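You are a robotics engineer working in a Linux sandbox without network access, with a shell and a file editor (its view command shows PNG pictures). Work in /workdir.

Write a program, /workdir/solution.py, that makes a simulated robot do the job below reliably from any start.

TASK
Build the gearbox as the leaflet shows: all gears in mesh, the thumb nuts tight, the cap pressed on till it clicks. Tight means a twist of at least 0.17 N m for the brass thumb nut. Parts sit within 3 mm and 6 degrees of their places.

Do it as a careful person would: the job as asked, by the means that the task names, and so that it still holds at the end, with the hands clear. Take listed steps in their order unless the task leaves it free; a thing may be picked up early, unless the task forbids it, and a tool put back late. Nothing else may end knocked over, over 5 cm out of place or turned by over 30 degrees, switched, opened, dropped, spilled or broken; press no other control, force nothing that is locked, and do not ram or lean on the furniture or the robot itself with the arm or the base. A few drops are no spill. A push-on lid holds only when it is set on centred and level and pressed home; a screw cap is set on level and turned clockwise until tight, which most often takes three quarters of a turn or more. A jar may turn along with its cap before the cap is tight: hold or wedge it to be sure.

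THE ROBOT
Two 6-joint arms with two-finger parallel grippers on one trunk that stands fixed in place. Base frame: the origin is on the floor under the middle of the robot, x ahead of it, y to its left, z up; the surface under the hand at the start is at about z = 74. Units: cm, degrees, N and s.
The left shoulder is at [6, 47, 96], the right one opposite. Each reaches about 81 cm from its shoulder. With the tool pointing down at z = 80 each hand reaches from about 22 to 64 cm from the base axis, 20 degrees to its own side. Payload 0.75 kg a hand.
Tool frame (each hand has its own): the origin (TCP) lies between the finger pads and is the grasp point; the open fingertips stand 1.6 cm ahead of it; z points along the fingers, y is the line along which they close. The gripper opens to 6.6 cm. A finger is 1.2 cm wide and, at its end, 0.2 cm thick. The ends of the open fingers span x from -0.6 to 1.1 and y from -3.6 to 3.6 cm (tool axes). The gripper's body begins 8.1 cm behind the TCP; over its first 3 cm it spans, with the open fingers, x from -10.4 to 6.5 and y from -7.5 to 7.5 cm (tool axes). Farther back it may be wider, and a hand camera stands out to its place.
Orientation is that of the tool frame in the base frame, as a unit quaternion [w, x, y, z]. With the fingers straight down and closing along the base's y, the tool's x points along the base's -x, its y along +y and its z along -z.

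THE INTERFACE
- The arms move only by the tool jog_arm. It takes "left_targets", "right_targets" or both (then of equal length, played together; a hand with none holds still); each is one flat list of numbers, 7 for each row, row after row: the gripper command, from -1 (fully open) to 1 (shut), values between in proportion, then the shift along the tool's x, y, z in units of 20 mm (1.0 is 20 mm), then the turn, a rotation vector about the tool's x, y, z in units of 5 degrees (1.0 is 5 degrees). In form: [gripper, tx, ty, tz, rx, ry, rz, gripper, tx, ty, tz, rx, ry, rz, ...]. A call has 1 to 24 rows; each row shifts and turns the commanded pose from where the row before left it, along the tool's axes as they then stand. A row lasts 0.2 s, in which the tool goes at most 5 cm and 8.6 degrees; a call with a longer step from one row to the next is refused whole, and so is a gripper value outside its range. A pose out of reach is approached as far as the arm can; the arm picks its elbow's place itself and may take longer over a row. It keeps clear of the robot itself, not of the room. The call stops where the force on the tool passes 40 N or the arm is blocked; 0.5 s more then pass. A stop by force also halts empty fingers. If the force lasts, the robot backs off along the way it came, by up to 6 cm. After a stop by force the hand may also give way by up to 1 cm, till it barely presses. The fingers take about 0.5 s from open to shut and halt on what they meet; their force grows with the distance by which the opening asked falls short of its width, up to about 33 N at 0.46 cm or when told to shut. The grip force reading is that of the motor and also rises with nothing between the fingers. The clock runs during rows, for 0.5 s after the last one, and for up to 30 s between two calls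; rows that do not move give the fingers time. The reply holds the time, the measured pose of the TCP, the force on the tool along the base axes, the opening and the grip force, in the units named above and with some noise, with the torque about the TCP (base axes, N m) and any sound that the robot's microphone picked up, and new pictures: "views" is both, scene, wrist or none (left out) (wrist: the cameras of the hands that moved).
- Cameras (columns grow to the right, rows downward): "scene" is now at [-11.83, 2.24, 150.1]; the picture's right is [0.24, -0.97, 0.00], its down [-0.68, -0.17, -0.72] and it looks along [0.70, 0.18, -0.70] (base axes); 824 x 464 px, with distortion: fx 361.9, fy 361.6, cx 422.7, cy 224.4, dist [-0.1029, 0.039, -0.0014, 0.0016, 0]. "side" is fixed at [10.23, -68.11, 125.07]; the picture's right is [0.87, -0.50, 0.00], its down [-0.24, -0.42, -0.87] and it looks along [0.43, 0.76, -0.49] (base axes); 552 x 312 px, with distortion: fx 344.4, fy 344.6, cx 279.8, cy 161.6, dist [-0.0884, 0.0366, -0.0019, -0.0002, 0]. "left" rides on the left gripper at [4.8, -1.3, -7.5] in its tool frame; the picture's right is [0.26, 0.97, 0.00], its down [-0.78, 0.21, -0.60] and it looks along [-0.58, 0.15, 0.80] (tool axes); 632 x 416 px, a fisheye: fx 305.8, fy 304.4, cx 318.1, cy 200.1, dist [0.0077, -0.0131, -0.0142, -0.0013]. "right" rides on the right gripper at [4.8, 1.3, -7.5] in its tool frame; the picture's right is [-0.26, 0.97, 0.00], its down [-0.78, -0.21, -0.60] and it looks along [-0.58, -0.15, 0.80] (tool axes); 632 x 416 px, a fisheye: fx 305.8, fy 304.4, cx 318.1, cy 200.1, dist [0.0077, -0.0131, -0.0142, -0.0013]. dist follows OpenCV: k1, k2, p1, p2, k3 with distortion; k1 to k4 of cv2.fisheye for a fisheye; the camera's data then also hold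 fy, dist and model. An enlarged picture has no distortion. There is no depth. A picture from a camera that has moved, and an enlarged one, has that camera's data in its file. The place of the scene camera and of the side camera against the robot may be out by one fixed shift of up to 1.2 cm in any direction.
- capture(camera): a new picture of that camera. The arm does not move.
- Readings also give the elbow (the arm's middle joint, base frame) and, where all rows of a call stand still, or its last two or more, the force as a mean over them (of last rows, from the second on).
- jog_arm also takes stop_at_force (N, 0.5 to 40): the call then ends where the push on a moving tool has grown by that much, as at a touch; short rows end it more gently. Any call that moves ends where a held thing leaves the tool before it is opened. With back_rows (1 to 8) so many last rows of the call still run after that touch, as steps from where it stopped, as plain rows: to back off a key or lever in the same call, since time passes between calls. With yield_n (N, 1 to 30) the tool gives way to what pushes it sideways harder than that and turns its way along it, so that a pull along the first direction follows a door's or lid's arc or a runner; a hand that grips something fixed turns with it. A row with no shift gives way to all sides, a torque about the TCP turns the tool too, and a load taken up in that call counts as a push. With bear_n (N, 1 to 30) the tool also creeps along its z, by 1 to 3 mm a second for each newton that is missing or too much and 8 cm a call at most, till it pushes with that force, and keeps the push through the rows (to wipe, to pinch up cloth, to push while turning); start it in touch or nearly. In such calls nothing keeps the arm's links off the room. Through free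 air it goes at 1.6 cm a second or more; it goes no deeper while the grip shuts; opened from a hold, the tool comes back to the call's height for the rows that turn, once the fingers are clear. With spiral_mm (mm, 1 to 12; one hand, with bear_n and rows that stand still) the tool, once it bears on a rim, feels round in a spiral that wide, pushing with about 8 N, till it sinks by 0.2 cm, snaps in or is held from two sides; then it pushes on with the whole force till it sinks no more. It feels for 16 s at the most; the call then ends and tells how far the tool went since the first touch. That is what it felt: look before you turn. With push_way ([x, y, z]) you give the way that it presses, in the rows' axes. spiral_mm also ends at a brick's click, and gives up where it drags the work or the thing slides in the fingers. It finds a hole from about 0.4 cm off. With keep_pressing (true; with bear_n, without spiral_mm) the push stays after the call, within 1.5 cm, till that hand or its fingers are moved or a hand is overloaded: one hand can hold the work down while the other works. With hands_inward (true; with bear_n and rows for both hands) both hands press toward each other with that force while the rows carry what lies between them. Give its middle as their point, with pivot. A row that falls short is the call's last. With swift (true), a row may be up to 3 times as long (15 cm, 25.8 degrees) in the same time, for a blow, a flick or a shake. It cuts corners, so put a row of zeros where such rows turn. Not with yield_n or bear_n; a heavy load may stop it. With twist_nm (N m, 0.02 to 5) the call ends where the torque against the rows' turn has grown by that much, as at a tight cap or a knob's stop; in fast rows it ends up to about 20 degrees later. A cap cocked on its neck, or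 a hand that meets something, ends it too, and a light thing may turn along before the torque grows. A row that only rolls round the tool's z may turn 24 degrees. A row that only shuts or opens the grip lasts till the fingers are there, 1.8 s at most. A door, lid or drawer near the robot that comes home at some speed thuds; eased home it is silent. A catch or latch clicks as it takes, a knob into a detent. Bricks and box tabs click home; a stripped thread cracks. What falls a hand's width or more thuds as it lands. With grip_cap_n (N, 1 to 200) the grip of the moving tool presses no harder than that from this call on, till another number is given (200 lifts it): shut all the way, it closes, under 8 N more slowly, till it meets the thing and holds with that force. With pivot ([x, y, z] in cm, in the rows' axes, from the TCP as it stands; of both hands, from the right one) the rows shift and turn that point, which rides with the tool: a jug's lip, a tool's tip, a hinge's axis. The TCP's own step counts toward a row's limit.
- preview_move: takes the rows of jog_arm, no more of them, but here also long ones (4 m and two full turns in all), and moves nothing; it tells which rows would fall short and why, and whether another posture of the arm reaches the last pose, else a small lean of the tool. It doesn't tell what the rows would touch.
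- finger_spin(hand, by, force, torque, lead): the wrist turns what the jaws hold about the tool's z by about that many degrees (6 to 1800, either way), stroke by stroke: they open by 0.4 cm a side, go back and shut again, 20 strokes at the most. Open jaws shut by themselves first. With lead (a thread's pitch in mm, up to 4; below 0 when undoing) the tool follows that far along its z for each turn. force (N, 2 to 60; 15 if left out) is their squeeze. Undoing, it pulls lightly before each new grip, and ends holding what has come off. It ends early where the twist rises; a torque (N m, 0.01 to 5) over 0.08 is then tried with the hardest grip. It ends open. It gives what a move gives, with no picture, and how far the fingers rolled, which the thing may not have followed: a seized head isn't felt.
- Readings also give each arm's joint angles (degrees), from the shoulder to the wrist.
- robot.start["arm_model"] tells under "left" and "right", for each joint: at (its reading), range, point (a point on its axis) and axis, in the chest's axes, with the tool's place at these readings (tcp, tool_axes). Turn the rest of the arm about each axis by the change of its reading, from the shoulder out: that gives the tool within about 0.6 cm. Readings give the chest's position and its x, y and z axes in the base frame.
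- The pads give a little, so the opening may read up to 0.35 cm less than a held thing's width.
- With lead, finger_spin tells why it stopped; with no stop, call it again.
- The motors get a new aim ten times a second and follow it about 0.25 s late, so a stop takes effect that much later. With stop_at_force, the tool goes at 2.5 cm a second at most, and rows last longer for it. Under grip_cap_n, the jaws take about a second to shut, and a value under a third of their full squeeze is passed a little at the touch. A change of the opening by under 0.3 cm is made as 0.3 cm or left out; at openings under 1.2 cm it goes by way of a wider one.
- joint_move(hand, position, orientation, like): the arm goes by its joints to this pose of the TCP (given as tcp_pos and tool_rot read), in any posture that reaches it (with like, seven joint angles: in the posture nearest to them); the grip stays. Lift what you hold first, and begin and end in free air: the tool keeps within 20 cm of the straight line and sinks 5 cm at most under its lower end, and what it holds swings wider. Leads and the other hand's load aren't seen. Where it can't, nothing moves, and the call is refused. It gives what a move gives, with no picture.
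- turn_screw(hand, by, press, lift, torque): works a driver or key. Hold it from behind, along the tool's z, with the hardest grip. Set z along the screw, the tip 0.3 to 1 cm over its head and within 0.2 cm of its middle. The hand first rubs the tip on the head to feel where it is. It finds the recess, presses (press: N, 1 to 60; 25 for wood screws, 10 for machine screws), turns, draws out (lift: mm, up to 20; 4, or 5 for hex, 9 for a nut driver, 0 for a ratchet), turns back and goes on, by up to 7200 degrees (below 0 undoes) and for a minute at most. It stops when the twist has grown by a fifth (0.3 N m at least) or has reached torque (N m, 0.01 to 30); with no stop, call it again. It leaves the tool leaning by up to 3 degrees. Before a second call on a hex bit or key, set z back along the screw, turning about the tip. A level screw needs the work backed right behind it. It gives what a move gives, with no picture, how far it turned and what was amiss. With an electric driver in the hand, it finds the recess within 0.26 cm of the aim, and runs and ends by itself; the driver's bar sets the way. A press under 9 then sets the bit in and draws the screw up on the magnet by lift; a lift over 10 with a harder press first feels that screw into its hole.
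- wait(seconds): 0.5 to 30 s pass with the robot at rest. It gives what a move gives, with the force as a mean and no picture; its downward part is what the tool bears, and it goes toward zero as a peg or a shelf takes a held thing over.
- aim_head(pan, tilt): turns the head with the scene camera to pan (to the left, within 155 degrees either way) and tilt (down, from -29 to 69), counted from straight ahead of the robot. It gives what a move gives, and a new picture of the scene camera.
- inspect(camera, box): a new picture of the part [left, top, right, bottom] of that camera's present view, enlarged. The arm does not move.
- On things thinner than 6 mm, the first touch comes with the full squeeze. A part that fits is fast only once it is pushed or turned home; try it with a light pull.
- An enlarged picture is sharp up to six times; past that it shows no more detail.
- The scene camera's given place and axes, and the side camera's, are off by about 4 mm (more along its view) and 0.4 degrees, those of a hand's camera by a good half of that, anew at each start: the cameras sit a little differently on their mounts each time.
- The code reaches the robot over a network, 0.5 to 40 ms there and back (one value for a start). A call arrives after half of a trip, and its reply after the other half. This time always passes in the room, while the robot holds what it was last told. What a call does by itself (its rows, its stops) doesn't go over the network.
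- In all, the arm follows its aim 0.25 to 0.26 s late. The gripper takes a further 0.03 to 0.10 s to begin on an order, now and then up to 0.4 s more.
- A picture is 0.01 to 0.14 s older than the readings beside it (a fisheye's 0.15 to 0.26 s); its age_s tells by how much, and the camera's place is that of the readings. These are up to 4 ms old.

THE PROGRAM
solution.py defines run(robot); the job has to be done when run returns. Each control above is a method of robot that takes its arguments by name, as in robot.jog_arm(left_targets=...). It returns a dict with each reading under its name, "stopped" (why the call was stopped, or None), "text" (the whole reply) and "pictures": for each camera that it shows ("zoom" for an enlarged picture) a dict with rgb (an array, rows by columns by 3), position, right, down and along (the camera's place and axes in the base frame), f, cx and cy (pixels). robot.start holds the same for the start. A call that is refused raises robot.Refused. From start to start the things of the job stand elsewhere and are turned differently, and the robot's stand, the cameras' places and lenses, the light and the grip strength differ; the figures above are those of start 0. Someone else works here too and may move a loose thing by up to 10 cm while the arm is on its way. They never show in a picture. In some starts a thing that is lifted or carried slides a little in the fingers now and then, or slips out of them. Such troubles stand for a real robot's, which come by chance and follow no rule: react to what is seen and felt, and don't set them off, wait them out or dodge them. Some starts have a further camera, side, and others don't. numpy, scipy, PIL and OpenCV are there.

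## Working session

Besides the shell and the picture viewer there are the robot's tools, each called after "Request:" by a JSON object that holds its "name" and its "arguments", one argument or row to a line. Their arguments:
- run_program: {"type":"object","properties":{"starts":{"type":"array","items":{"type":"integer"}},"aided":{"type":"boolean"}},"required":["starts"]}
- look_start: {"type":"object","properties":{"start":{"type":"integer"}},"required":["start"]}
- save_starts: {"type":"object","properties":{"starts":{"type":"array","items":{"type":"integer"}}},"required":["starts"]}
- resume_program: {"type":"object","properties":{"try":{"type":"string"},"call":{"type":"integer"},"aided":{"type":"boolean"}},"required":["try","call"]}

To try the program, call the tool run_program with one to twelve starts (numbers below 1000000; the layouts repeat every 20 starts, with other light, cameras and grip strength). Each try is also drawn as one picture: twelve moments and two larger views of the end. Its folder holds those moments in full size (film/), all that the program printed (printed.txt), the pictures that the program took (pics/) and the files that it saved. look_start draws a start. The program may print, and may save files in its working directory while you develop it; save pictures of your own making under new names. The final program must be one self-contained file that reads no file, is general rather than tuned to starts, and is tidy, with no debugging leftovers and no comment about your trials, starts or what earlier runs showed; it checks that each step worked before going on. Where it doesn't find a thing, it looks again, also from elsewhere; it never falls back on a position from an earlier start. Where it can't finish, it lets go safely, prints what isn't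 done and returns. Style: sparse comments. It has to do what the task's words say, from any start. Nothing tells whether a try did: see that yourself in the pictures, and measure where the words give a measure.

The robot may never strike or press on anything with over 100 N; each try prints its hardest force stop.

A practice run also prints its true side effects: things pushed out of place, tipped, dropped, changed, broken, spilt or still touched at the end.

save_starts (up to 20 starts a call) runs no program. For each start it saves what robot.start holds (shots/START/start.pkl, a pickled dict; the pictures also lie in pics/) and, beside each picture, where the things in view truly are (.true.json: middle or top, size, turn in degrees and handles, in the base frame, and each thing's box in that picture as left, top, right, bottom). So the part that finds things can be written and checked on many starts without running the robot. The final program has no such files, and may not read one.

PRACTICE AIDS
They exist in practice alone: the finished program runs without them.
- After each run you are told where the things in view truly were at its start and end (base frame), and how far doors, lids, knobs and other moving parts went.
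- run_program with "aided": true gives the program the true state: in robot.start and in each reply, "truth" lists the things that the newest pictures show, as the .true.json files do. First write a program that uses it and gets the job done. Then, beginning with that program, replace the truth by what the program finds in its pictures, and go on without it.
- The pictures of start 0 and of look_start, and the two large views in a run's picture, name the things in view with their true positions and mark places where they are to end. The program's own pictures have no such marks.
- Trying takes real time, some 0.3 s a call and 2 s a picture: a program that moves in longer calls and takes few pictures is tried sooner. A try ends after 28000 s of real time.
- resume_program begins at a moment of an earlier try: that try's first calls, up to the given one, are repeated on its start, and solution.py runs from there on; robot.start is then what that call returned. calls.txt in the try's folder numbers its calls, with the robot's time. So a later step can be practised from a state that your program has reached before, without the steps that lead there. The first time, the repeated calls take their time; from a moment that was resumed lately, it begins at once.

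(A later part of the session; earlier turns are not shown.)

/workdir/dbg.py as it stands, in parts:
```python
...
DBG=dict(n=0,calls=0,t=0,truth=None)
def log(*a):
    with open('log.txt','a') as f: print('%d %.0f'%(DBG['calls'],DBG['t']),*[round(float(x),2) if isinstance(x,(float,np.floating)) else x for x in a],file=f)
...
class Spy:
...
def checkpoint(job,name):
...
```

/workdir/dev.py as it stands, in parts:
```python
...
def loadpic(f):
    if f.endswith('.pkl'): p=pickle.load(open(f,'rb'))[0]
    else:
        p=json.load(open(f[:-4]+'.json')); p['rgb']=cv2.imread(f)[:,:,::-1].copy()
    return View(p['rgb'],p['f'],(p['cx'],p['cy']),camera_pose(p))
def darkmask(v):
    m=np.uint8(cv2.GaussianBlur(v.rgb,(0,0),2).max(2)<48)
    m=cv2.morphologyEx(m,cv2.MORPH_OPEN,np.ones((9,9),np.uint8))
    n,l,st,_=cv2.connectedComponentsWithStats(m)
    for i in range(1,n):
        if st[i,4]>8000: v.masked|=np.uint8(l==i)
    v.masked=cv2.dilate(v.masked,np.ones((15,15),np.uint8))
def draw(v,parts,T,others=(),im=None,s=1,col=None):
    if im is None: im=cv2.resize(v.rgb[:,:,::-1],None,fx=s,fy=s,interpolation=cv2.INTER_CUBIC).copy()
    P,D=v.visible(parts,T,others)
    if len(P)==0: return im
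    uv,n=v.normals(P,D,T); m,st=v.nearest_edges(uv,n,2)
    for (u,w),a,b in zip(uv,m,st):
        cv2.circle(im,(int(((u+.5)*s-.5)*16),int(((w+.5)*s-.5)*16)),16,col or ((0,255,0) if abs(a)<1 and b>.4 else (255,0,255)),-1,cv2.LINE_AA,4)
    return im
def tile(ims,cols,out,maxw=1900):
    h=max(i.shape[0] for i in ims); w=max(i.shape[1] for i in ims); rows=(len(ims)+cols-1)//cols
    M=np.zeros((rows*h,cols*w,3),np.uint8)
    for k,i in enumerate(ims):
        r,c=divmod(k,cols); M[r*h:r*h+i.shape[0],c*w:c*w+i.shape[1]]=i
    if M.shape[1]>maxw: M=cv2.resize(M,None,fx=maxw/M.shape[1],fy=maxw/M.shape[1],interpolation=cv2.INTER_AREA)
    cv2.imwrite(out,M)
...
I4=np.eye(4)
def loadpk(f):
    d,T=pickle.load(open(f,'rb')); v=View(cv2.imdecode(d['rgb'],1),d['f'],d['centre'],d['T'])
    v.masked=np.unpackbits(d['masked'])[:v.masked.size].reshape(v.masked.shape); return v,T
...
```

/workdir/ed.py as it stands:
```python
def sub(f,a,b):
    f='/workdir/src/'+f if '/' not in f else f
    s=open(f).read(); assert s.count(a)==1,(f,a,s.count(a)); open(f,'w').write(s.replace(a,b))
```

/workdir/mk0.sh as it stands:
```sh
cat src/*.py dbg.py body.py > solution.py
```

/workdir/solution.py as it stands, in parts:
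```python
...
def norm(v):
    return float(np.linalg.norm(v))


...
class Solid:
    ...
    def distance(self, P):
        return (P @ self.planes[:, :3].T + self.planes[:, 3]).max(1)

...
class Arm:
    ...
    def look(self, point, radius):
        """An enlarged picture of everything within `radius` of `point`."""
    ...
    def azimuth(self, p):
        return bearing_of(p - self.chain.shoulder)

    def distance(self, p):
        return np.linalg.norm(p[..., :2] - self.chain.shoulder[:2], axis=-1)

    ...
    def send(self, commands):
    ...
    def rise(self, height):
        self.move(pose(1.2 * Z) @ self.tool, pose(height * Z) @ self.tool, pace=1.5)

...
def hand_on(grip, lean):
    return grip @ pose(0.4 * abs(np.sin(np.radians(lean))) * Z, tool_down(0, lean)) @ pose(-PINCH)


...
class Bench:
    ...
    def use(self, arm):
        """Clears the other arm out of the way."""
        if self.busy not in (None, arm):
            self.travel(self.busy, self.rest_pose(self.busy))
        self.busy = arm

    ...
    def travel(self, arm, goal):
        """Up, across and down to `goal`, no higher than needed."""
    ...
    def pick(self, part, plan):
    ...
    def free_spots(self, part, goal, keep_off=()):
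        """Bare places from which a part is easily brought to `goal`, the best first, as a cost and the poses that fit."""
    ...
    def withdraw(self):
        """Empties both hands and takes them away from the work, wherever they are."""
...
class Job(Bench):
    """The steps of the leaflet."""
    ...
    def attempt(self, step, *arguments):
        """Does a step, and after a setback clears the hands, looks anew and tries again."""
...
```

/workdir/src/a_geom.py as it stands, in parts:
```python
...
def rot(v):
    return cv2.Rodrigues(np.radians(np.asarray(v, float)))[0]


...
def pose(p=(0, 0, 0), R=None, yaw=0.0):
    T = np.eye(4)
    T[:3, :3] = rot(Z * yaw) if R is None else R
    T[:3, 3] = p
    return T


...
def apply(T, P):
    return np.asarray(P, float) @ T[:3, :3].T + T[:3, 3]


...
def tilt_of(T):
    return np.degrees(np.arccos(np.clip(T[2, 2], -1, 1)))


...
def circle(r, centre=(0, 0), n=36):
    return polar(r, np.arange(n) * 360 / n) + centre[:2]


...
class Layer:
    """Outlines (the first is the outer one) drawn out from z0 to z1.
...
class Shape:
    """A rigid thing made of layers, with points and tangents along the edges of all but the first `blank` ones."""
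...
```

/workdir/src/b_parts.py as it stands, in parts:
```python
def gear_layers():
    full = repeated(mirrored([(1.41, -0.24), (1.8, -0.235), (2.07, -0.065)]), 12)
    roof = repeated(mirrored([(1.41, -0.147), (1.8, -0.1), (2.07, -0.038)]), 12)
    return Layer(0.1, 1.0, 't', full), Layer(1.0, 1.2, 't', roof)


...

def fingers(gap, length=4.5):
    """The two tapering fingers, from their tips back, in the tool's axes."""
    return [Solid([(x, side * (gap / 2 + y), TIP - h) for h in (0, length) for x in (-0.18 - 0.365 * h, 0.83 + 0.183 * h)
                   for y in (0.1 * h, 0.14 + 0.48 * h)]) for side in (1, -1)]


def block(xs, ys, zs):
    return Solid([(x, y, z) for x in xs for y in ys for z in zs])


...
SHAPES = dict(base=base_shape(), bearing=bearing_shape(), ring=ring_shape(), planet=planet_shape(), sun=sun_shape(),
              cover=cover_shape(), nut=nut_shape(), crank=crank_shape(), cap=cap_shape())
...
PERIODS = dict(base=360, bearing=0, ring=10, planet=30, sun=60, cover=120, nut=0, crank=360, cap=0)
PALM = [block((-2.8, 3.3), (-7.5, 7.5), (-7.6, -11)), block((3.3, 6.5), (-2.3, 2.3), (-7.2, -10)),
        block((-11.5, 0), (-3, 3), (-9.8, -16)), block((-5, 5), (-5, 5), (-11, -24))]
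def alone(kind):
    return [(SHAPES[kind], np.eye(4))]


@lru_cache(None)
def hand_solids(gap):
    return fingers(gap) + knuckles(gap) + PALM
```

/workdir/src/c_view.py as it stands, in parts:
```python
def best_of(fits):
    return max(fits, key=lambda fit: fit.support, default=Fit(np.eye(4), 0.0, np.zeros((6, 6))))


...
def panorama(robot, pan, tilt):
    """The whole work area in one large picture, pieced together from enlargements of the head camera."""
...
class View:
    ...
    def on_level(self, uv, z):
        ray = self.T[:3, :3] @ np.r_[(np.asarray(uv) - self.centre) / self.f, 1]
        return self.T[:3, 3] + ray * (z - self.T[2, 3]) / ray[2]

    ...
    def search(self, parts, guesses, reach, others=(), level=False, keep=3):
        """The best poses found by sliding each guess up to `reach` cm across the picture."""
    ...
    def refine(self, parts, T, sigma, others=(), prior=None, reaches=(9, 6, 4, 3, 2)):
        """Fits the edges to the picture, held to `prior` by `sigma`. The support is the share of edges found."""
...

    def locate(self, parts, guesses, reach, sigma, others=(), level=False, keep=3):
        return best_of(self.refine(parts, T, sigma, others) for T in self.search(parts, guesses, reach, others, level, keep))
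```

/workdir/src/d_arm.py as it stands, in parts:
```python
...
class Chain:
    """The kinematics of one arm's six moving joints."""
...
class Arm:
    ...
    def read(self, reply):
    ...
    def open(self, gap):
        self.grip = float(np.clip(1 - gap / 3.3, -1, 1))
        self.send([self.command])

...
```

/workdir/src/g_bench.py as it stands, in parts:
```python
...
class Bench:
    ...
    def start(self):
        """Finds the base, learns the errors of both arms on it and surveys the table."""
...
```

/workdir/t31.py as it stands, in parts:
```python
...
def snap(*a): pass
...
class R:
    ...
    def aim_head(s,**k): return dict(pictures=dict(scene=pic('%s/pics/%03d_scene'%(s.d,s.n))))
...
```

View /workdir/v/top.png

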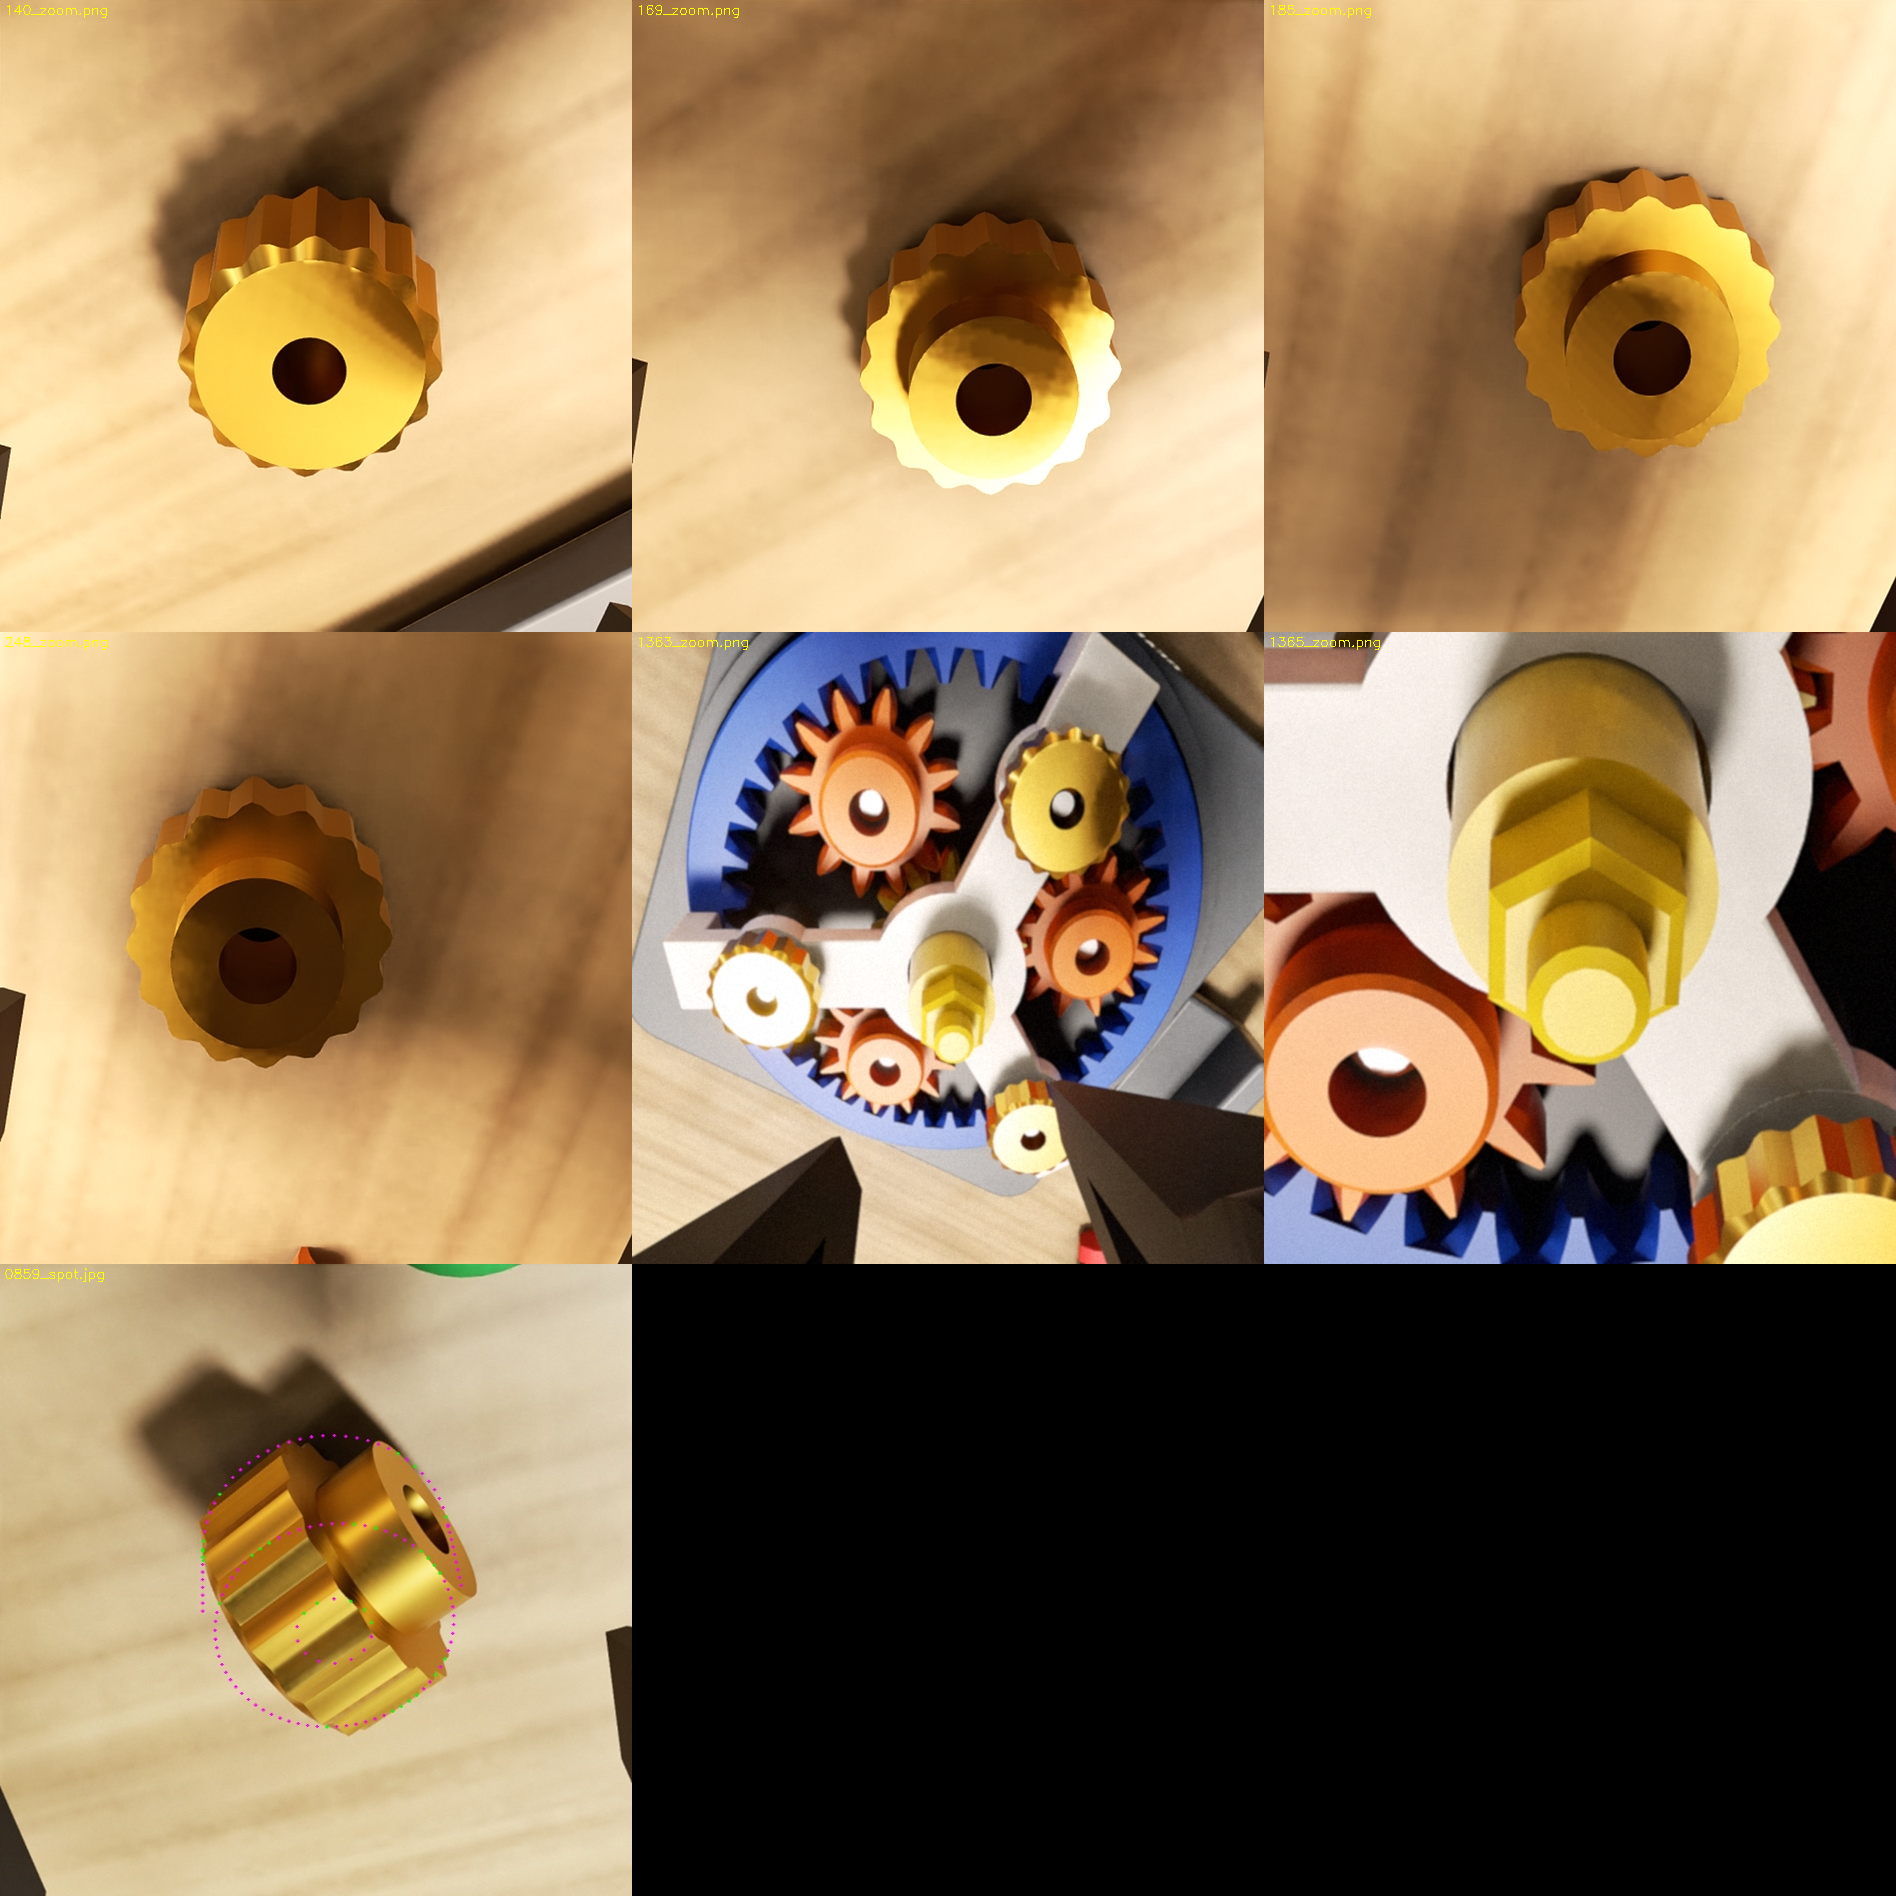

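View /workdir/v/top2.png

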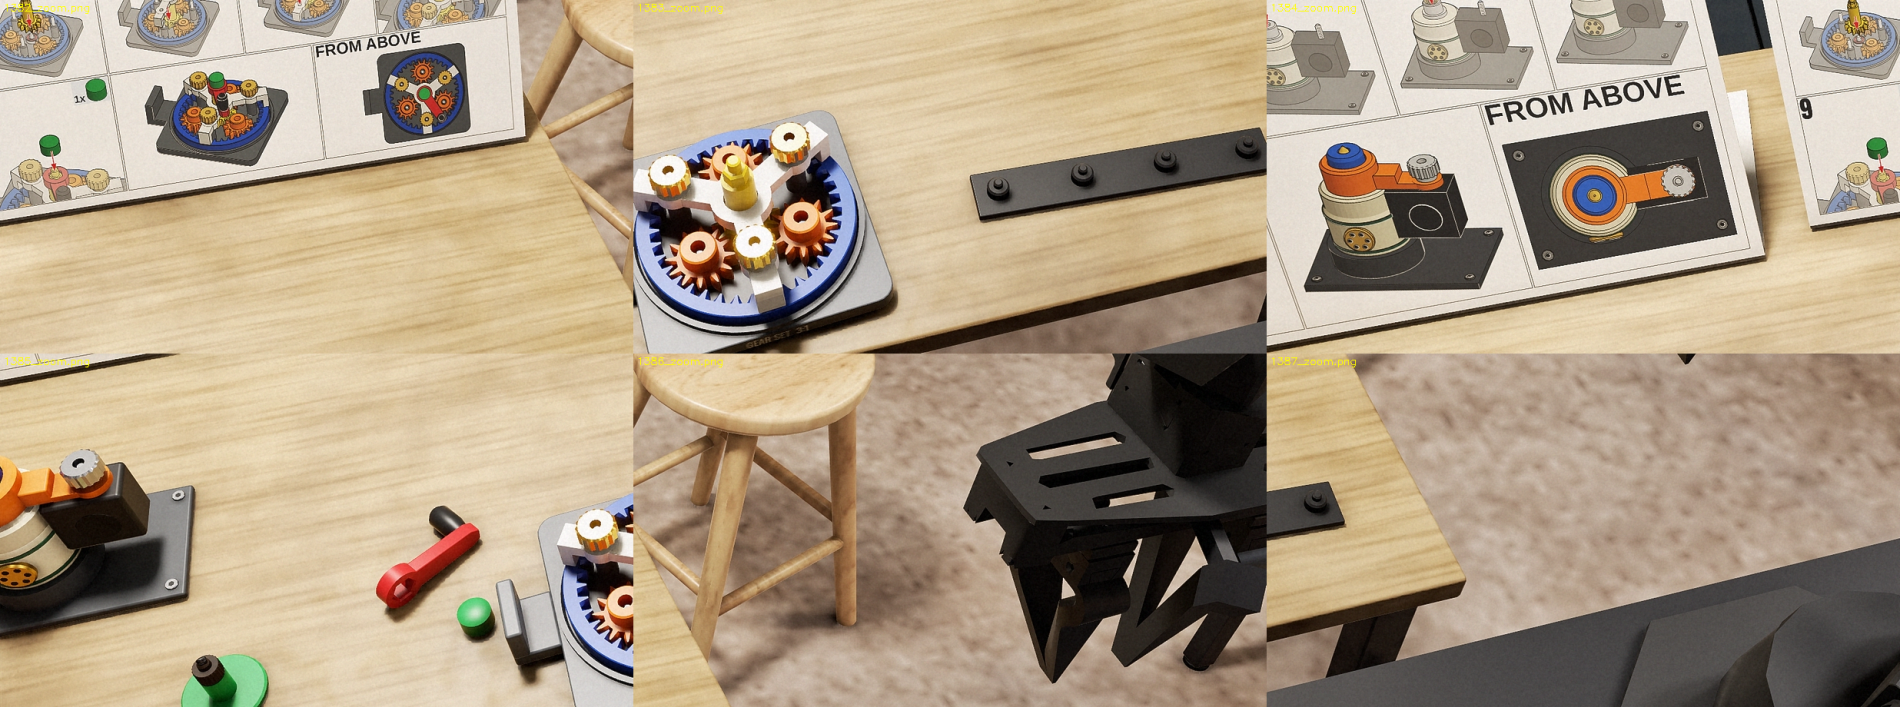

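```bash
cd /workdir && for f in $(grep -l "held thing left" runs/0{38,39,40,42,43}_*/log.txt); do python3 - $f <<'E'
import sys,re
L=open(sys.argv[1]).read().split('\n')
for i,l in enumerate(L):
    if 'STOPPED' in l and 'held thing left' in l:
        pk=[x for x in L[:i] if 'PICK' in x or 'STEADY' in x or 'DRAG' in x][-1]
        prev=[x for x in L[:i] if ' line ' not in x][-1]
        nxt=[x for x in L[i:] if ' spot ' in x or 'SETBACK' in x][1:3]
        print(sys.argv[1][5:17],l.split()[0],re.search(r'row \d+',l)[0],'|',' '.join(pk.split()[2:7])[:40],'|',' '.join(prev.split()[2:])[:50],'|',[' '.join(n.split()[2:6]) for n in nxt])
E
done; grep -h -B1 -A1 "held thing" runs/053_start20[34]/printed.txt | cut -c1-80; for r in 201 208; do stat -c '%y' runs/053_start$r/calls.txt; done; stat -c '%y %n' runs/053_*/film.png | sort | tail -3; nproc
```

```text
038_start120 106 row 15 | DRAG 1.01 left lean 20.0 | gap 1.23 [-0.97 1.38 -1.72] | ['spot bearing 0.73 [', 'spot bearing 0.81 [-0.1']
038_start123 89 row 1 | PICK crank [40.17 14.8 74.05] | travel left [46.45 31.78 77.93] level 78.9 | ['spot crank 0.7 [', 'spot cap 0.75 [']
038_start123 166 row 10 | DRAG 1.07 left lean 25.0 | gap 1.22 [-1.07 0.79 -2.79] | ['spot bearing 0.76 [', 'spot bearing 0.73 [-0.09']
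038_start124 116 row 7 | DRAG 1.63 right lean 25.0 | gap 1.22 [-1.63 -1.81 -2.54] | ['SETBACK stopped in row', 'spot bearing 0.79 [']
038_start124 143 row 12 | DRAG 1.03 right lean 25.0 | gap 1.22 [-0.52 -0.65 -2.08] | ['spot bearing 0.79 [', 'spot bearing 0.83 [-0.21']
039_start128 195 row 4 | DRAG 0.37 left lean 7.0 | gap 0.82 [ 0.9 2.07 -3.42] | ['spot bearing 0.86 [', 'spot bearing 0.85 [']
039_start132 989 row 1 | STEADY 8.67 left (-160, 7) | STOPPED jog_arm stopped in row 4 (left hand): the  | ['spot crank 0.7 [', 'spot cap 0.8 [']
039_start133 560 row 6 | PICK planet [32. 31.61 74.22] | travel left [43.56 0.71 82.11] level 85.3 | ['spot planet 0.68 [', 'SETBACK the planet is']
040_start142 62 row 7 | PICK crank [37.73 -0.6 74.2 | travel left [27.93 5.3 78.01] level 79.1 | ['spot planet 0.6 [', 'spot bearing 0.78 [']
040_start145 1120 row 1 | STEADY 5.44 right (41, 160) | STOPPED jog_arm stopped in row 3 (right hand): the | ['SETBACK the nut is', 'SETBACK the nut is']
042_start174 199 row 9 | DRAG 0.69 left lean 7.0 | gap 1.22 [-1.35 1.69 -0.36] | ['spot bearing 0.74 [', 'spot bearing 0.86 [']
042_start174 1043 row 1 | STEADY 9.89 right (41, 160) | STOPPED jog_arm stopped in row 10 (right hand): th | ['spot crank 0.69 [-0.21', 'spot cap 0.6 [-0.17']
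042_start175 184 row 17 | DRAG 0.91 right lean 14.0 | gap 1.22 [-1.26 -1.35 -1.79] | ['spot bearing 0.81 [', 'spot bearing 0.78 [']
043_start181 162 row 17 | DRAG 0.94 right lean 14.0 | gap 1.22 [-0.5 -1.01 -0.75] | ['SETBACK the base is', 'SETBACK the base is']
043_start184 843 row 7 | PICK nut [ 48.9 -32.59 | travel right [35.98 1.51 84.24] level 77.9 | ['spot nut 0.18 [', 'SETBACK the nut is']
043_start193 913 row 8 | STEADY 5.47 right (65, 160) | twist 0.02 [0. 0.12 0.11 0.11 0.13 0.11 0.06 0.08  | ['spot nut 0.6 [', 'spot nut 0.62 [-0.04']
043_start199 966 row 1 | STEADY 6.98 left (-160, 7) | STOPPED jog_arm stopped in row 7 (left hand): the  | ['spot crank 0.64 [-0.01', 'spot cap 0.79 [']
setback: the cap is not where it was
setback: stopped in row 6 (left hand): the held thing left the tool; the command
nut tightened to 0.26 N m
--
nut tightened to 0.28 N m
setback: stopped in row 1 (left hand): the held thing left the tool; the command
nut tightened to 0.27 N m
1970-01-01 00:00:00.000000000 +0000
1970-01-01 00:00:00.000000000 +0000
1970-01-01 00:00:00.000000000 +0000 runs/053_start209/film.png
1970-01-01 00:00:00.000000000 +0000 runs/053_start210/film.png
1970-01-01 00:00:00.000000000 +0000 runs/053_start211/film.png
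2
```

```bash
cd /workdir && cat > t33.py <<'E'
exec(open('dev.py').read())
from scipy.optimize import minimize
views=[loadpic(f'runs/053_start208/pics/{n}_zoom.png') for n in (169,185,248)]
for v in views: darkmask(v)
v,T=loadpk('runs/043_start184/s/0859_spot.pk'); views.append(v)
def model(r,h,R):
    return Shape(0.12,Layer(0,h,'tbs',circle(r),circle(0.341,n=14)),Layer(h,1.45,'tbs',circle(R)),Layer(1.45,1.6,'t',circle(1.045),circle(0.341,n=14)))
def rests(sh,p,tilts):
    out=[]
    for t in tilts:
        S=pose(R=rot(X*t))@pose(-0.9*Z); S[2,3]-=apply(S,sh.points)[:,2].min()
        out+=[pose(p,yaw=a)@S for a in (range(0,360,15) if t<180 else [0])]
    return out
sh=model(.72,.6,1.15); Ts=[]; ims=[]
for v in views:
    p=v.on_level(v.size/2,75.0); p[2]=74
    t0=time.time(); res=[]
    for t in (0,52,90,180):
        f=v.locate([(sh,I4)],rests(sh,p,[t]),1.5,[.5,.5,.5,4,4,.01],level=True,keep=4); res.append(f)
    print([round(f.support,2) for f in res],round(time.time()-t0,1))
    f=best_of(res); Ts.append(f.T); print(f.T[:3,3],tilt_of(f.T))
for h in (.35,.4,.45,.5,.55,.6,.65,.7):
    print(h,[round(np.mean([v.refine([(model(r,h,1.17),I4)],T,[.5,.5,.5,4,4,.01]).support for v,T in zip(views,Ts)]),2) for r in (.66,.69,.72,.75,.78)])
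tile([draw(v,[(sh,I4)],T) for v,T in zip(views,Ts)],4,'v/a.png')
E
python3 t33.py; python3 -c "
exec(open('/workdir/dev.py').read())
s=pickle.load(open(sorted(glob.glob('/workdir/shots/*/start.pkl'))[0],'rb'))
c=Chain(s['arm_model']['left'],np.array(s['chest position'])); print(c.hand,c.length,c.shoulder,c.range)"
```

```text
[np.float64(0.17), np.float64(0.18), np.float64(0.17), np.float64(0.2)] 0.5
[41.9  13.75 75.85] 177.20613824958218
[np.float64(0.16), np.float64(0.16), np.float64(0.15), np.float64(0.24)] 0.4
[42.36 13.62 75.89] 178.87520305727722
[np.float64(0.16), np.float64(0.16), np.float64(0.14), np.float64(0.23)] 0.5
[41.86 13.04 75.89] 179.21389179552781
[np.float64(0.18), np.float64(0.19), np.float64(0.3), np.float64(0.17)] 0.5
[ 47.2  -27.43  75.27] 90.65980906897016
0.35 [np.float64(0.21), np.float64(0.2), np.float64(0.22), np.float64(0.3), np.float64(0.23)]
0.4 [np.float64(0.2), np.float64(0.2), np.float64(0.23), np.float64(0.3), np.float64(0.24)]
0.45 [np.float64(0.21), np.float64(0.21), np.float64(0.23), np.float64(0.31), np.float64(0.24)]
0.5 [np.float64(0.19), np.float64(0.21), np.float64(0.23), np.float64(0.33), np.float64(0.25)]
0.55 [np.float64(0.19), np.float64(0.21), np.float64(0.24), np.float64(0.34), np.float64(0.23)]
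0.6 [np.float64(0.2), np.float64(0.21), np.float64(0.28), np.float64(0.37), np.float64(0.25)]
0.65 [np.float64(0.21), np.float64(0.22), np.float64(0.26), np.float64(0.33), np.float64(0.24)]
0.7 [np.float64(0.22), np.float64(0.24), np.float64(0.25), np.float64(0.32), np.float64(0.24)]
19.971827657978626 60.5906621096475 [ 5.99 46.99 96.02] [[-175.  175.]
 [-104.   70.]
 [   2.  178.]
 [-175.  175.]
 [-105.  126.]
 [-175.  175.]]
```

View /workdir/v/a.png

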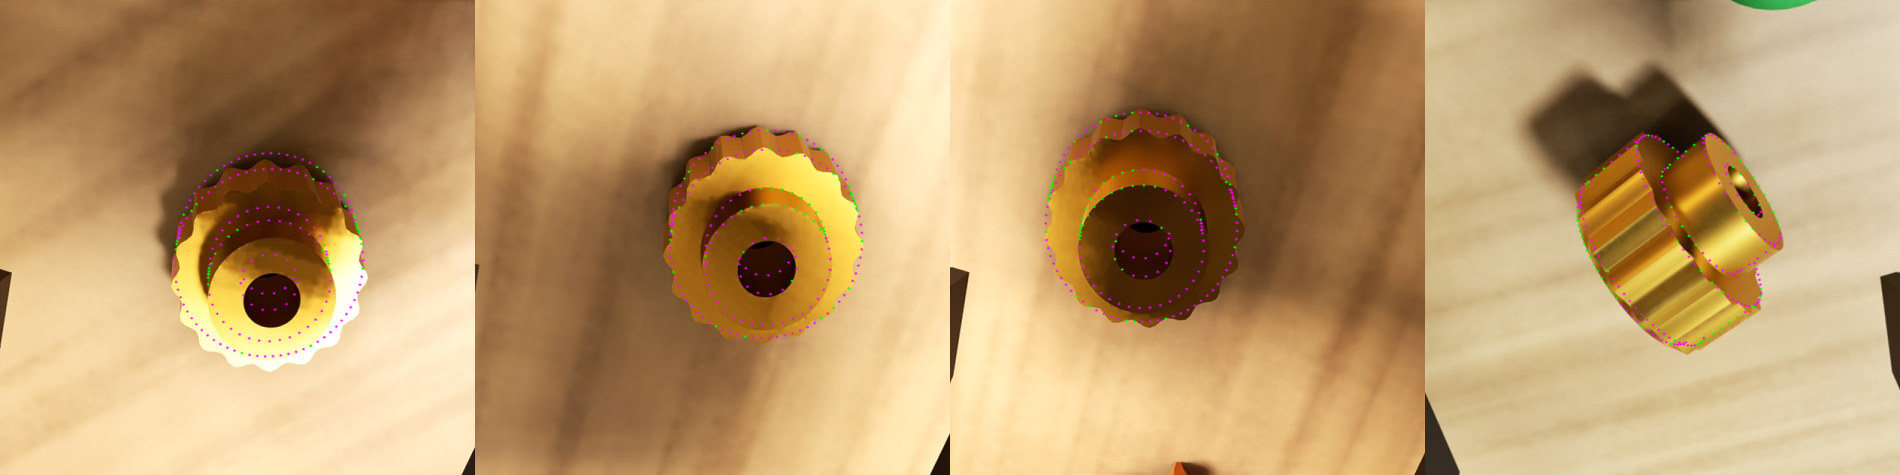

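```bash
cd /workdir && python3 - <<'E'
from ed import sub
sub('b_parts.py','''def fingers(gap, length=4.5):''','''def whole_shapes():
    """The parts that can topple, with the edges of their undersides."""
    gear = Layer(0.1, 0.11, 'b', gear_layers()[0].outlines[0])
    below = dict(bearing=[Layer(0, 0.01, 'b', *[circle(r) for r in (1.08, 0.935, 0.62, 0.445)])],
                 planet=[gear, Layer(0, 0.01, 'b', circle(1.1))], sun=[gear, Layer(0, 0.01, 'b', circle(1.1))],
                 crank=[Layer(0, 0.01, 'b', SHAPES['crank'].layers[2].outlines[0]), Layer(0, 0.01, 'b', circle(0.768, n=6))],
                 cap=[Layer(0, 0.01, 'b', circle(0.42, n=18))])
    shapes = {kind: Shape(SHAPES[kind].step, *SHAPES[kind].layers, *layers) for kind, layers in below.items()}
    return dict(shapes, nut=Shape(0.12, Layer(0, 0.01, 'b', circle(0.341, n=14)), Layer(0, 0.6, 'tbs', circle(0.75)),
                                  Layer(0.6, 1.45, 'tbs', circle(1.15)), SHAPES['nut'].layers[1]))


def fingers(gap, length=4.5):''')
sub('b_parts.py','''PALM = [block(''','''WHOLE = whole_shapes()
# The turns about its x axis in which a part can lie, and the place and width at which it is taken then.
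Topple = namedtuple('Topple', 'tilts waist width')
TOPPLES = dict(bearing=Topple((90,), 0.35 * Z, 2.2), planet=Topple((90, 130, 180), 0.6 * Z, 4.1),
               sun=Topple((105,), 2.8 * Z, 1.9), nut=Topple((55, 90, 180), 1.05 * Z, 2.35),
               crank=Topple((-95, 95), (5, 0, 2.2), 1.48), cap=Topple((90, 180), 0.65 * Z, 2.0))
PALM = [block(''')
sub('b_parts.py','''@lru_cache(None)
def hand_solids''','''def lying(kind, tilt):
    """The pose of a part that is turned about its x axis and touches the level 0, with its middle over the origin."""
    shape = WHOLE[kind]
    T = pose(R=rot(tilt * X)) @ pose(-shape.middle - Z * shape.height / 2)
    return pose(-apply(T, shape.points)[:, 2].min() * Z) @ T


@lru_cache(None)
def hand_solids''')
sub('c_view.py','''    def locate(self, parts, guesses''','''    def locate_fallen(self, kind, point, reach, tilts):
        """For each tilt, the best fit of a part that lies so on the table near `point`."""
        fits = {}
        for tilt in tilts:
            yaws = range(0, 360, 12) if tilt % 180 else range(0, PERIODS[kind] or 1, 6)
            rolls = (0, 10, 20) if kind in ('planet', 'sun') and tilt % 180 else (0,)
            guesses = [pose(point, yaw=a) @ lying(kind, tilt) @ pose(yaw=b) for a in yaws for b in rolls]
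            sigma = [0.4, 0.4, 0.4, 4, 4, 5 if PERIODS[kind] else 0.01]
            fits[tilt] = self.locate([(WHOLE[kind], np.eye(4))], guesses, reach, sigma, level=True, keep=6)
        return fits

    def locate(self, parts, guesses''')
E
cat > body.py <<'E'
_run=run
def show(job,tag):
    job.use(None); job.robot.aim_head(pan=0,tilt=55)
    for t in DBG['truth'] or []:
        if t['tilt']>8: log('  ',tag,t['name'],t['centre'],t['yaw'],'tilt',t['tilt'],t['foot_top_z'])
def topple(job,kind,high,lean):
    parts=[p for p in job.loose if p.kind==kind and not hasattr(p,'done')]
    part=min(parts,key=lambda p:min(a.distance(p.place) for a in job.arms))
    spots=job.free_spots(part,part.place)
    cost,plan=min([(c+pl.cost,pl) for c,pl in [(c,job.plan(part,ts)) for c,ts in spots]],key=cheapest)
    job.pick(part,plan); arm=plan.arm
    mid=apply(plan.target,part.shape.middle)
    T=hand_on(pose(mid+high*Z,yaw=arm.azimuth(mid)),lean)
    job.travel(arm,T); job.load=None
    arm.open(6); arm.send([arm.command]*5); arm.rise(5)
    part.T=plan.target; part.done=True
    job.use(None)
    job.robot.aim_head(pan=0,tilt=55)
    ts=[t for t in DBG['truth'] if KIND.get(t['name'])==kind]
    t=min(ts,key=lambda t:norm(np.array(t['centre'])-mid)); log('DROPPED',kind,mid,t['centre'],t['yaw'],'tilt',t['tilt'],t['foot_top_z'])
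    c=np.r_[t['centre'][:2],job.table]; part.T=pose(c)@pose(-part.shape.middle)
    job.use(arm)
    for k,(turn,lean) in enumerate(((0,0),(40,20))):
        job.travel(arm,hand_on(pose(c+7*Z,yaw=arm.azimuth(c)+turn),lean))
        v=arm.look(c+Z,5.5); snap('fallen_%s_%d'%(kind,t['tilt']),v,alone(kind),pose(c))
KIND={'gearbox base':'base','skate bearing':'bearing','ring gear':'ring','planet gear':'planet','sun gear':'sun','three-armed cover':'cover','hand crank':'crank','brass thumb nut':'nut','shaft cap':'cap'}
def run(robot):
    robot=Spy(robot); job=Job(robot)
    try:
        job.attempt(job.start)
        for kind,high,lean in (('sun',7,52),('crank',8,60),('cap',7,70),('nut',6,65),('planet',9,80),('nut',8,80)):
            try: topple(job,kind,high,lean)
            except Setback as e: log('SETBACK',e); job.withdraw()
        job.withdraw()
        v=panorama(robot,0,55); v.T=job.head_error@v.T
        pickle.dump((dict(rgb=cv2.imencode('.png',v.rgb)[1],f=v.f,centre=v.centre,T=v.T,masked=np.packbits(v.masked>0)),(job.table,DBG['truth'])),open('pano.pk','wb'))
        show(job,'END'); checkpoint(job,'toppled')
    except Exception:
        import traceback; log('CRASH',traceback.format_exc()); print('CRASH',traceback.format_exc()[-300:])
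E
sh mk0.sh; python3 -c "
exec(open('solution.py').read())
for k in TOPPLES: print(k,[lying(k,t)[:3,3].round(2) for t in TOPPLES[k].tilts])"
```

```text
bearing [array([0.  , 0.35, 1.08])]
planet [array([0.  , 1.15, 2.07]), array([0.  , 0.88, 2.36]), array([0. , 0. , 2.3])]
sun [array([0.  , 3.48, 2.31])]
nut [array([0.  , 0.66, 0.61]), array([0.  , 0.8 , 1.15]), array([0. , 0. , 1.6])]
crank [array([-2.26, -1.64,  1.37]), array([-2.26,  1.64,  1.37])]
cap [array([0. , 0.7, 1. ]), array([0.  , 0.  , 1.21])]
```

Request:
{"name": "run_program", "arguments": {
  "starts": [102,105,110],
  "aided": true
}}

```text
start 102: the program ran to its end; ended at 236 s after 175 calls; force stops 1, the hardest at 40 N; side effects: none; picture: runs/054_start102/film.png
truly, at the start (base frame, cm): gearbox base middle [50.5, 3.9, 76.9], turned -90.0 degrees; skate bearing middle [29.7, -7.0, 75.5], turned -91.0 degrees; skate bearing middle [29.7, -12.4, 75.5], turned -91.0 degrees; skate bearing middle [29.6, -17.8, 75.5], turned -91.0 degrees; skate bearing middle [29.5, -23.2, 75.5], turned -91.0 degrees; ring gear middle [52.6, 22.8, 74.6], turned -77.0 degrees; planet gear middle [35.9, 27.5, 75.1], turned -89.0 degrees; planet gear middle [31.9, 13.0, 75.1], turned -108.0 degrees; planet gear middle [37.6, 5.2, 75.1], turned -151.0 degrees; sun gear middle [39.5, 20.3, 77.6], turned -107.0 degrees; three-armed cover middle [49.5, -16.6, 75.1], turned 175.0 degrees; hand crank middle [38.8, -3.1, 75.7], turned -74.0 degrees; brass thumb nut middle [39.7, -11.5, 74.8], turned -20.0 degrees; brass thumb nut middle [60.7, -23.6, 74.8], turned 109.0 degrees; brass thumb nut middle [38.2, -23.0, 74.8], turned -137.0 degrees; shaft cap middle [61.5, -15.0, 74.7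], turned 53.0 degrees
truly, at the end (base frame, cm): gearbox base middle [50.5, 3.9, 76.9], turned -90.0 degrees; skate bearing middle [29.7, -7.0, 75.5], turned -91.0 degrees; skate bearing middle [29.7, -12.4, 75.5], turned -91.0 degrees; skate bearing middle [29.6, -17.8, 75.5], turned -91.0 degrees; skate bearing middle [29.5, -23.2, 75.5], turned -91.0 degrees; ring gear middle [52.6, 22.8, 74.6], turned -77.0 degrees; planet gear middle [34.4, 26.5, 75.1], turned -84.0 degrees; planet gear middle [31.9, 13.0, 75.1], turned -108.0 degrees; planet gear middle [37.6, 5.2, 75.1], turned -151.0 degrees; sun gear middle [41.1, 15.7, 77.6], turned -119.0 degrees; three-armed cover middle [49.5, -16.6, 75.1], turned 175.0 degrees; hand crank middle [44.3, -8.4, 75.1], turned -175.0 degrees; brass thumb nut middle [39.7, -11.5, 74.8], turned -20.0 degrees; brass thumb nut middle [60.7, -23.6, 74.8], turned 109.0 degrees; brass thumb nut middle [39.4, -20.4, 75.0], turned -82.0 degrees; shaft cap middle [62.4, -8.2, 74.7], turned 107.0 degrees

start 105: the program ran to its end; ended at 118 s after 97 calls; force stops 0; side effects: gb crank is still touched; picture: runs/054_start105/film.png
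truly, at the start (base frame, cm): gearbox base middle [46.5, 4.8, 76.9], turned -79.0 degrees; skate bearing middle [28.3, 2.7, 75.5], turned -100.0 degrees; skate bearing middle [27.3, -2.6, 75.5], turned -100.0 degrees; skate bearing middle [26.4, -7.9, 75.5], turned -100.0 degrees; skate bearing middle [25.4, -13.2, 75.5], turned -100.0 degrees; ring gear middle [49.1, 29.8, 74.6], turned 5.0 degrees; planet gear middle [27.0, 32.9, 75.1], turned -46.0 degrees; planet gear middle [26.5, 25.7, 75.1], turned -102.0 degrees; planet gear middle [26.7, 18.5, 75.1], turned -90.0 degrees; sun gear middle [35.4, 31.1, 77.6], turned 40.0 degrees; three-armed cover middle [43.0, -15.1, 75.1], turned 26.0 degrees; hand crank middle [34.3, 17.7, 75.7], turned -92.0 degrees; brass thumb nut middle [52.5, 18.7, 74.8], turned -65.0 degrees; brass thumb nut middle [28.8, 9.0, 74.8], turned 90.0 degrees; brass thumb nut middle [34.0, 10.5, 74.8], turned -117.0 degrees; shaft cap middle [54.3, -9.7, 74.7], turned 152.0 degrees
truly, at the end (base frame, cm): gearbox base middle [46.5, 4.8, 76.9], turned -79.0 degrees; skate bearing middle [28.3, 2.7, 75.5], turned -100.0 degrees; skate bearing middle [27.3, -2.6, 75.5], turned -100.0 degrees; skate bearing middle [26.4, -7.9, 75.5], turned -100.0 degrees; skate bearing middle [25.4, -13.2, 75.5], turned -100.0 degrees; ring gear middle [49.1, 29.8, 74.6], turned 5.0 degrees; planet gear middle [27.0, 32.9, 75.1], turned -46.0 degrees; planet gear middle [26.5, 25.7, 75.1], turned -102.0 degrees; planet gear middle [26.7, 18.5, 75.1], turned -90.0 degrees; sun gear middle [37.1, 26.5, 77.6], turned 43.0 degrees; three-armed cover middle [43.0, -15.1, 75.1], turned 26.0 degrees; hand crank middle [39.9, 18.5, 86.6], turned -41.0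 degrees; brass thumb nut middle [52.5, 18.7, 74.8], turned -65.0 degrees; brass thumb nut middle [28.8, 9.0, 74.8], turned 90.0 degrees; brass thumb nut middle [34.0, 10.5, 74.8], turned -117.0 degrees; shaft cap middle [54.3, -9.7, 74.7], turned 152.0 degrees
CRASH  682, in follow
    self.send(commands)
    ~~~~~~~~~^^^^^^^^^^
  File "solution.py", line 671, in send
    self.jog(rows[k:k + 24])
    ~~~~~~~~^^^^^^^^^^^^^^^^
  File "solution.py", line 657, in jog
    raise Setback(reply['stopped'] or 'the arm fell short')
<run_path>.Setback: the arm fell short

start 110: the program ran to its end; ended at 233 s after 190 calls; force stops 0; side effects: gb planet1 on the floor; picture: runs/054_start110/film.png
truly, at the start (base frame, cm): gearbox base middle [53.5, 5.3, 76.9], turned -92.0 degrees; skate bearing middle [30.6, -10.7, 75.5], turned -89.0 degrees; skate bearing middle [30.7, -16.1, 75.5], turned -89.0 degrees; skate bearing middle [30.8, -21.5, 75.5], turned -89.0 degrees; skate bearing middle [30.9, -26.9, 75.5], turned -89.0 degrees; ring gear middle [54.2, 23.9, 74.6], turned -101.0 degrees; planet gear middle [41.2, 13.1, 75.1], turned 170.0 degrees; planet gear middle [32.2, 25.1, 75.1], turned -100.0 degrees; planet gear middle [37.4, -9.7, 75.1], turned 82.0 degrees; sun gear middle [33.7, 18.2, 77.6], turned 81.0 degrees; three-armed cover middle [50.4, -13.2, 75.1], turned -91.0 degrees; hand crank middle [40.1, -1.6, 75.7], turned 13.0 degrees; brass thumb nut middle [30.1, -4.7, 74.8], turned 26.0 degrees; brass thumb nut middle [45.5, -28.5, 74.8], turned -102.0 degrees; brass thumb nut middle [41.6, -20.0, 74.8], turned -65.0 degrees; shaft cap middle [35.1, 9.2, 74.7], turned 37.0 degrees
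truly, at the end (base frame, cm): gearbox base middle [53.5, 5.3, 76.9], turned -92.0 degrees; skate bearing middle [30.6, -10.7, 75.5], turned -89.0 degrees; skate bearing middle [30.7, -16.1, 75.5], turned -89.0 degrees; skate bearing middle [30.8, -21.5, 75.5], turned -89.0 degrees; skate bearing middle [30.9, -26.9, 75.5], turned -89.0 degrees; ring gear middle [54.2, 23.9, 74.6], turned -101.0 degrees; planet gear middle [41.2, 13.1, 75.1], turned 170.0 degrees; planet gear middle [-60.0, 60.8, 1.1], turned -172.0 degrees; planet gear middle [37.4, -9.7, 75.1], turned 82.0 degrees; sun gear middle [33.4, 18.4, 77.6], turned 81.0 degrees; three-armed cover middle [50.4, -13.2, 75.1], turned -91.0 degrees; hand crank middle [40.3, -1.6, 75.7], turned 13.0 degrees; brass thumb nut middle [30.1, -4.7, 74.8], turned 26.0 degrees; brass thumb nut middle [53.4, -22.6, 74.8], turned -103.0 degrees; brass thumb nut middle [41.6, -20.0, 74.8], turned -65.0 degrees; shaft cap middle [35.1, 9.1, 74.7], turned 33.0 degrees
```

```bash
cd /workdir; grep -h -E "DROPPED|SETBACK|END" runs/054_*/log.txt | cut -c1-170; ls runs/054_*/s | grep fallen | grep jpg | tr '\n' ' '
```

```text
62 76 SETBACK the arm fell short
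97 124 SETBACK the arm fell short
116 159 DROPPED cap [ 59.   -13.    74.17] [62.4, -8.2, 74.7] 107.0 tilt 180 [74.0, 75.4]
117 163 SETBACK the arm fell short
139 195 SETBACK the arm fell short
154 213 SETBACK stopped in row 1 (left hand): the force on the tool passed its limit at 40 N (the readings are from after the stop); the commanded pose is now the measure
160 225 SETBACK the arm fell short
175 236    END hand crank [44.3, -8.4, 75.1] -175.0 tilt 89 [73.3, 76.8]
175 236    END brass thumb nut [39.4, -20.4, 75.0] -82.0 tilt 50 [73.3, 76.8]
175 236    END shaft cap [62.4, -8.2, 74.7] 107.0 tilt 180 [74.0, 75.4]
61 73 SETBACK the arm fell short
93 112 SETBACK the arm fell short
    except Setback as e: log('SETBACK',e); job.withdraw()
61 74 SETBACK the arm fell short
96 114 SETBACK the arm fell short
127 152 SETBACK the arm fell short
148 179 SETBACK the nut is not where it was
170 211 SETBACK the arm fell short
175 222 SETBACK the nut is not where it was
```

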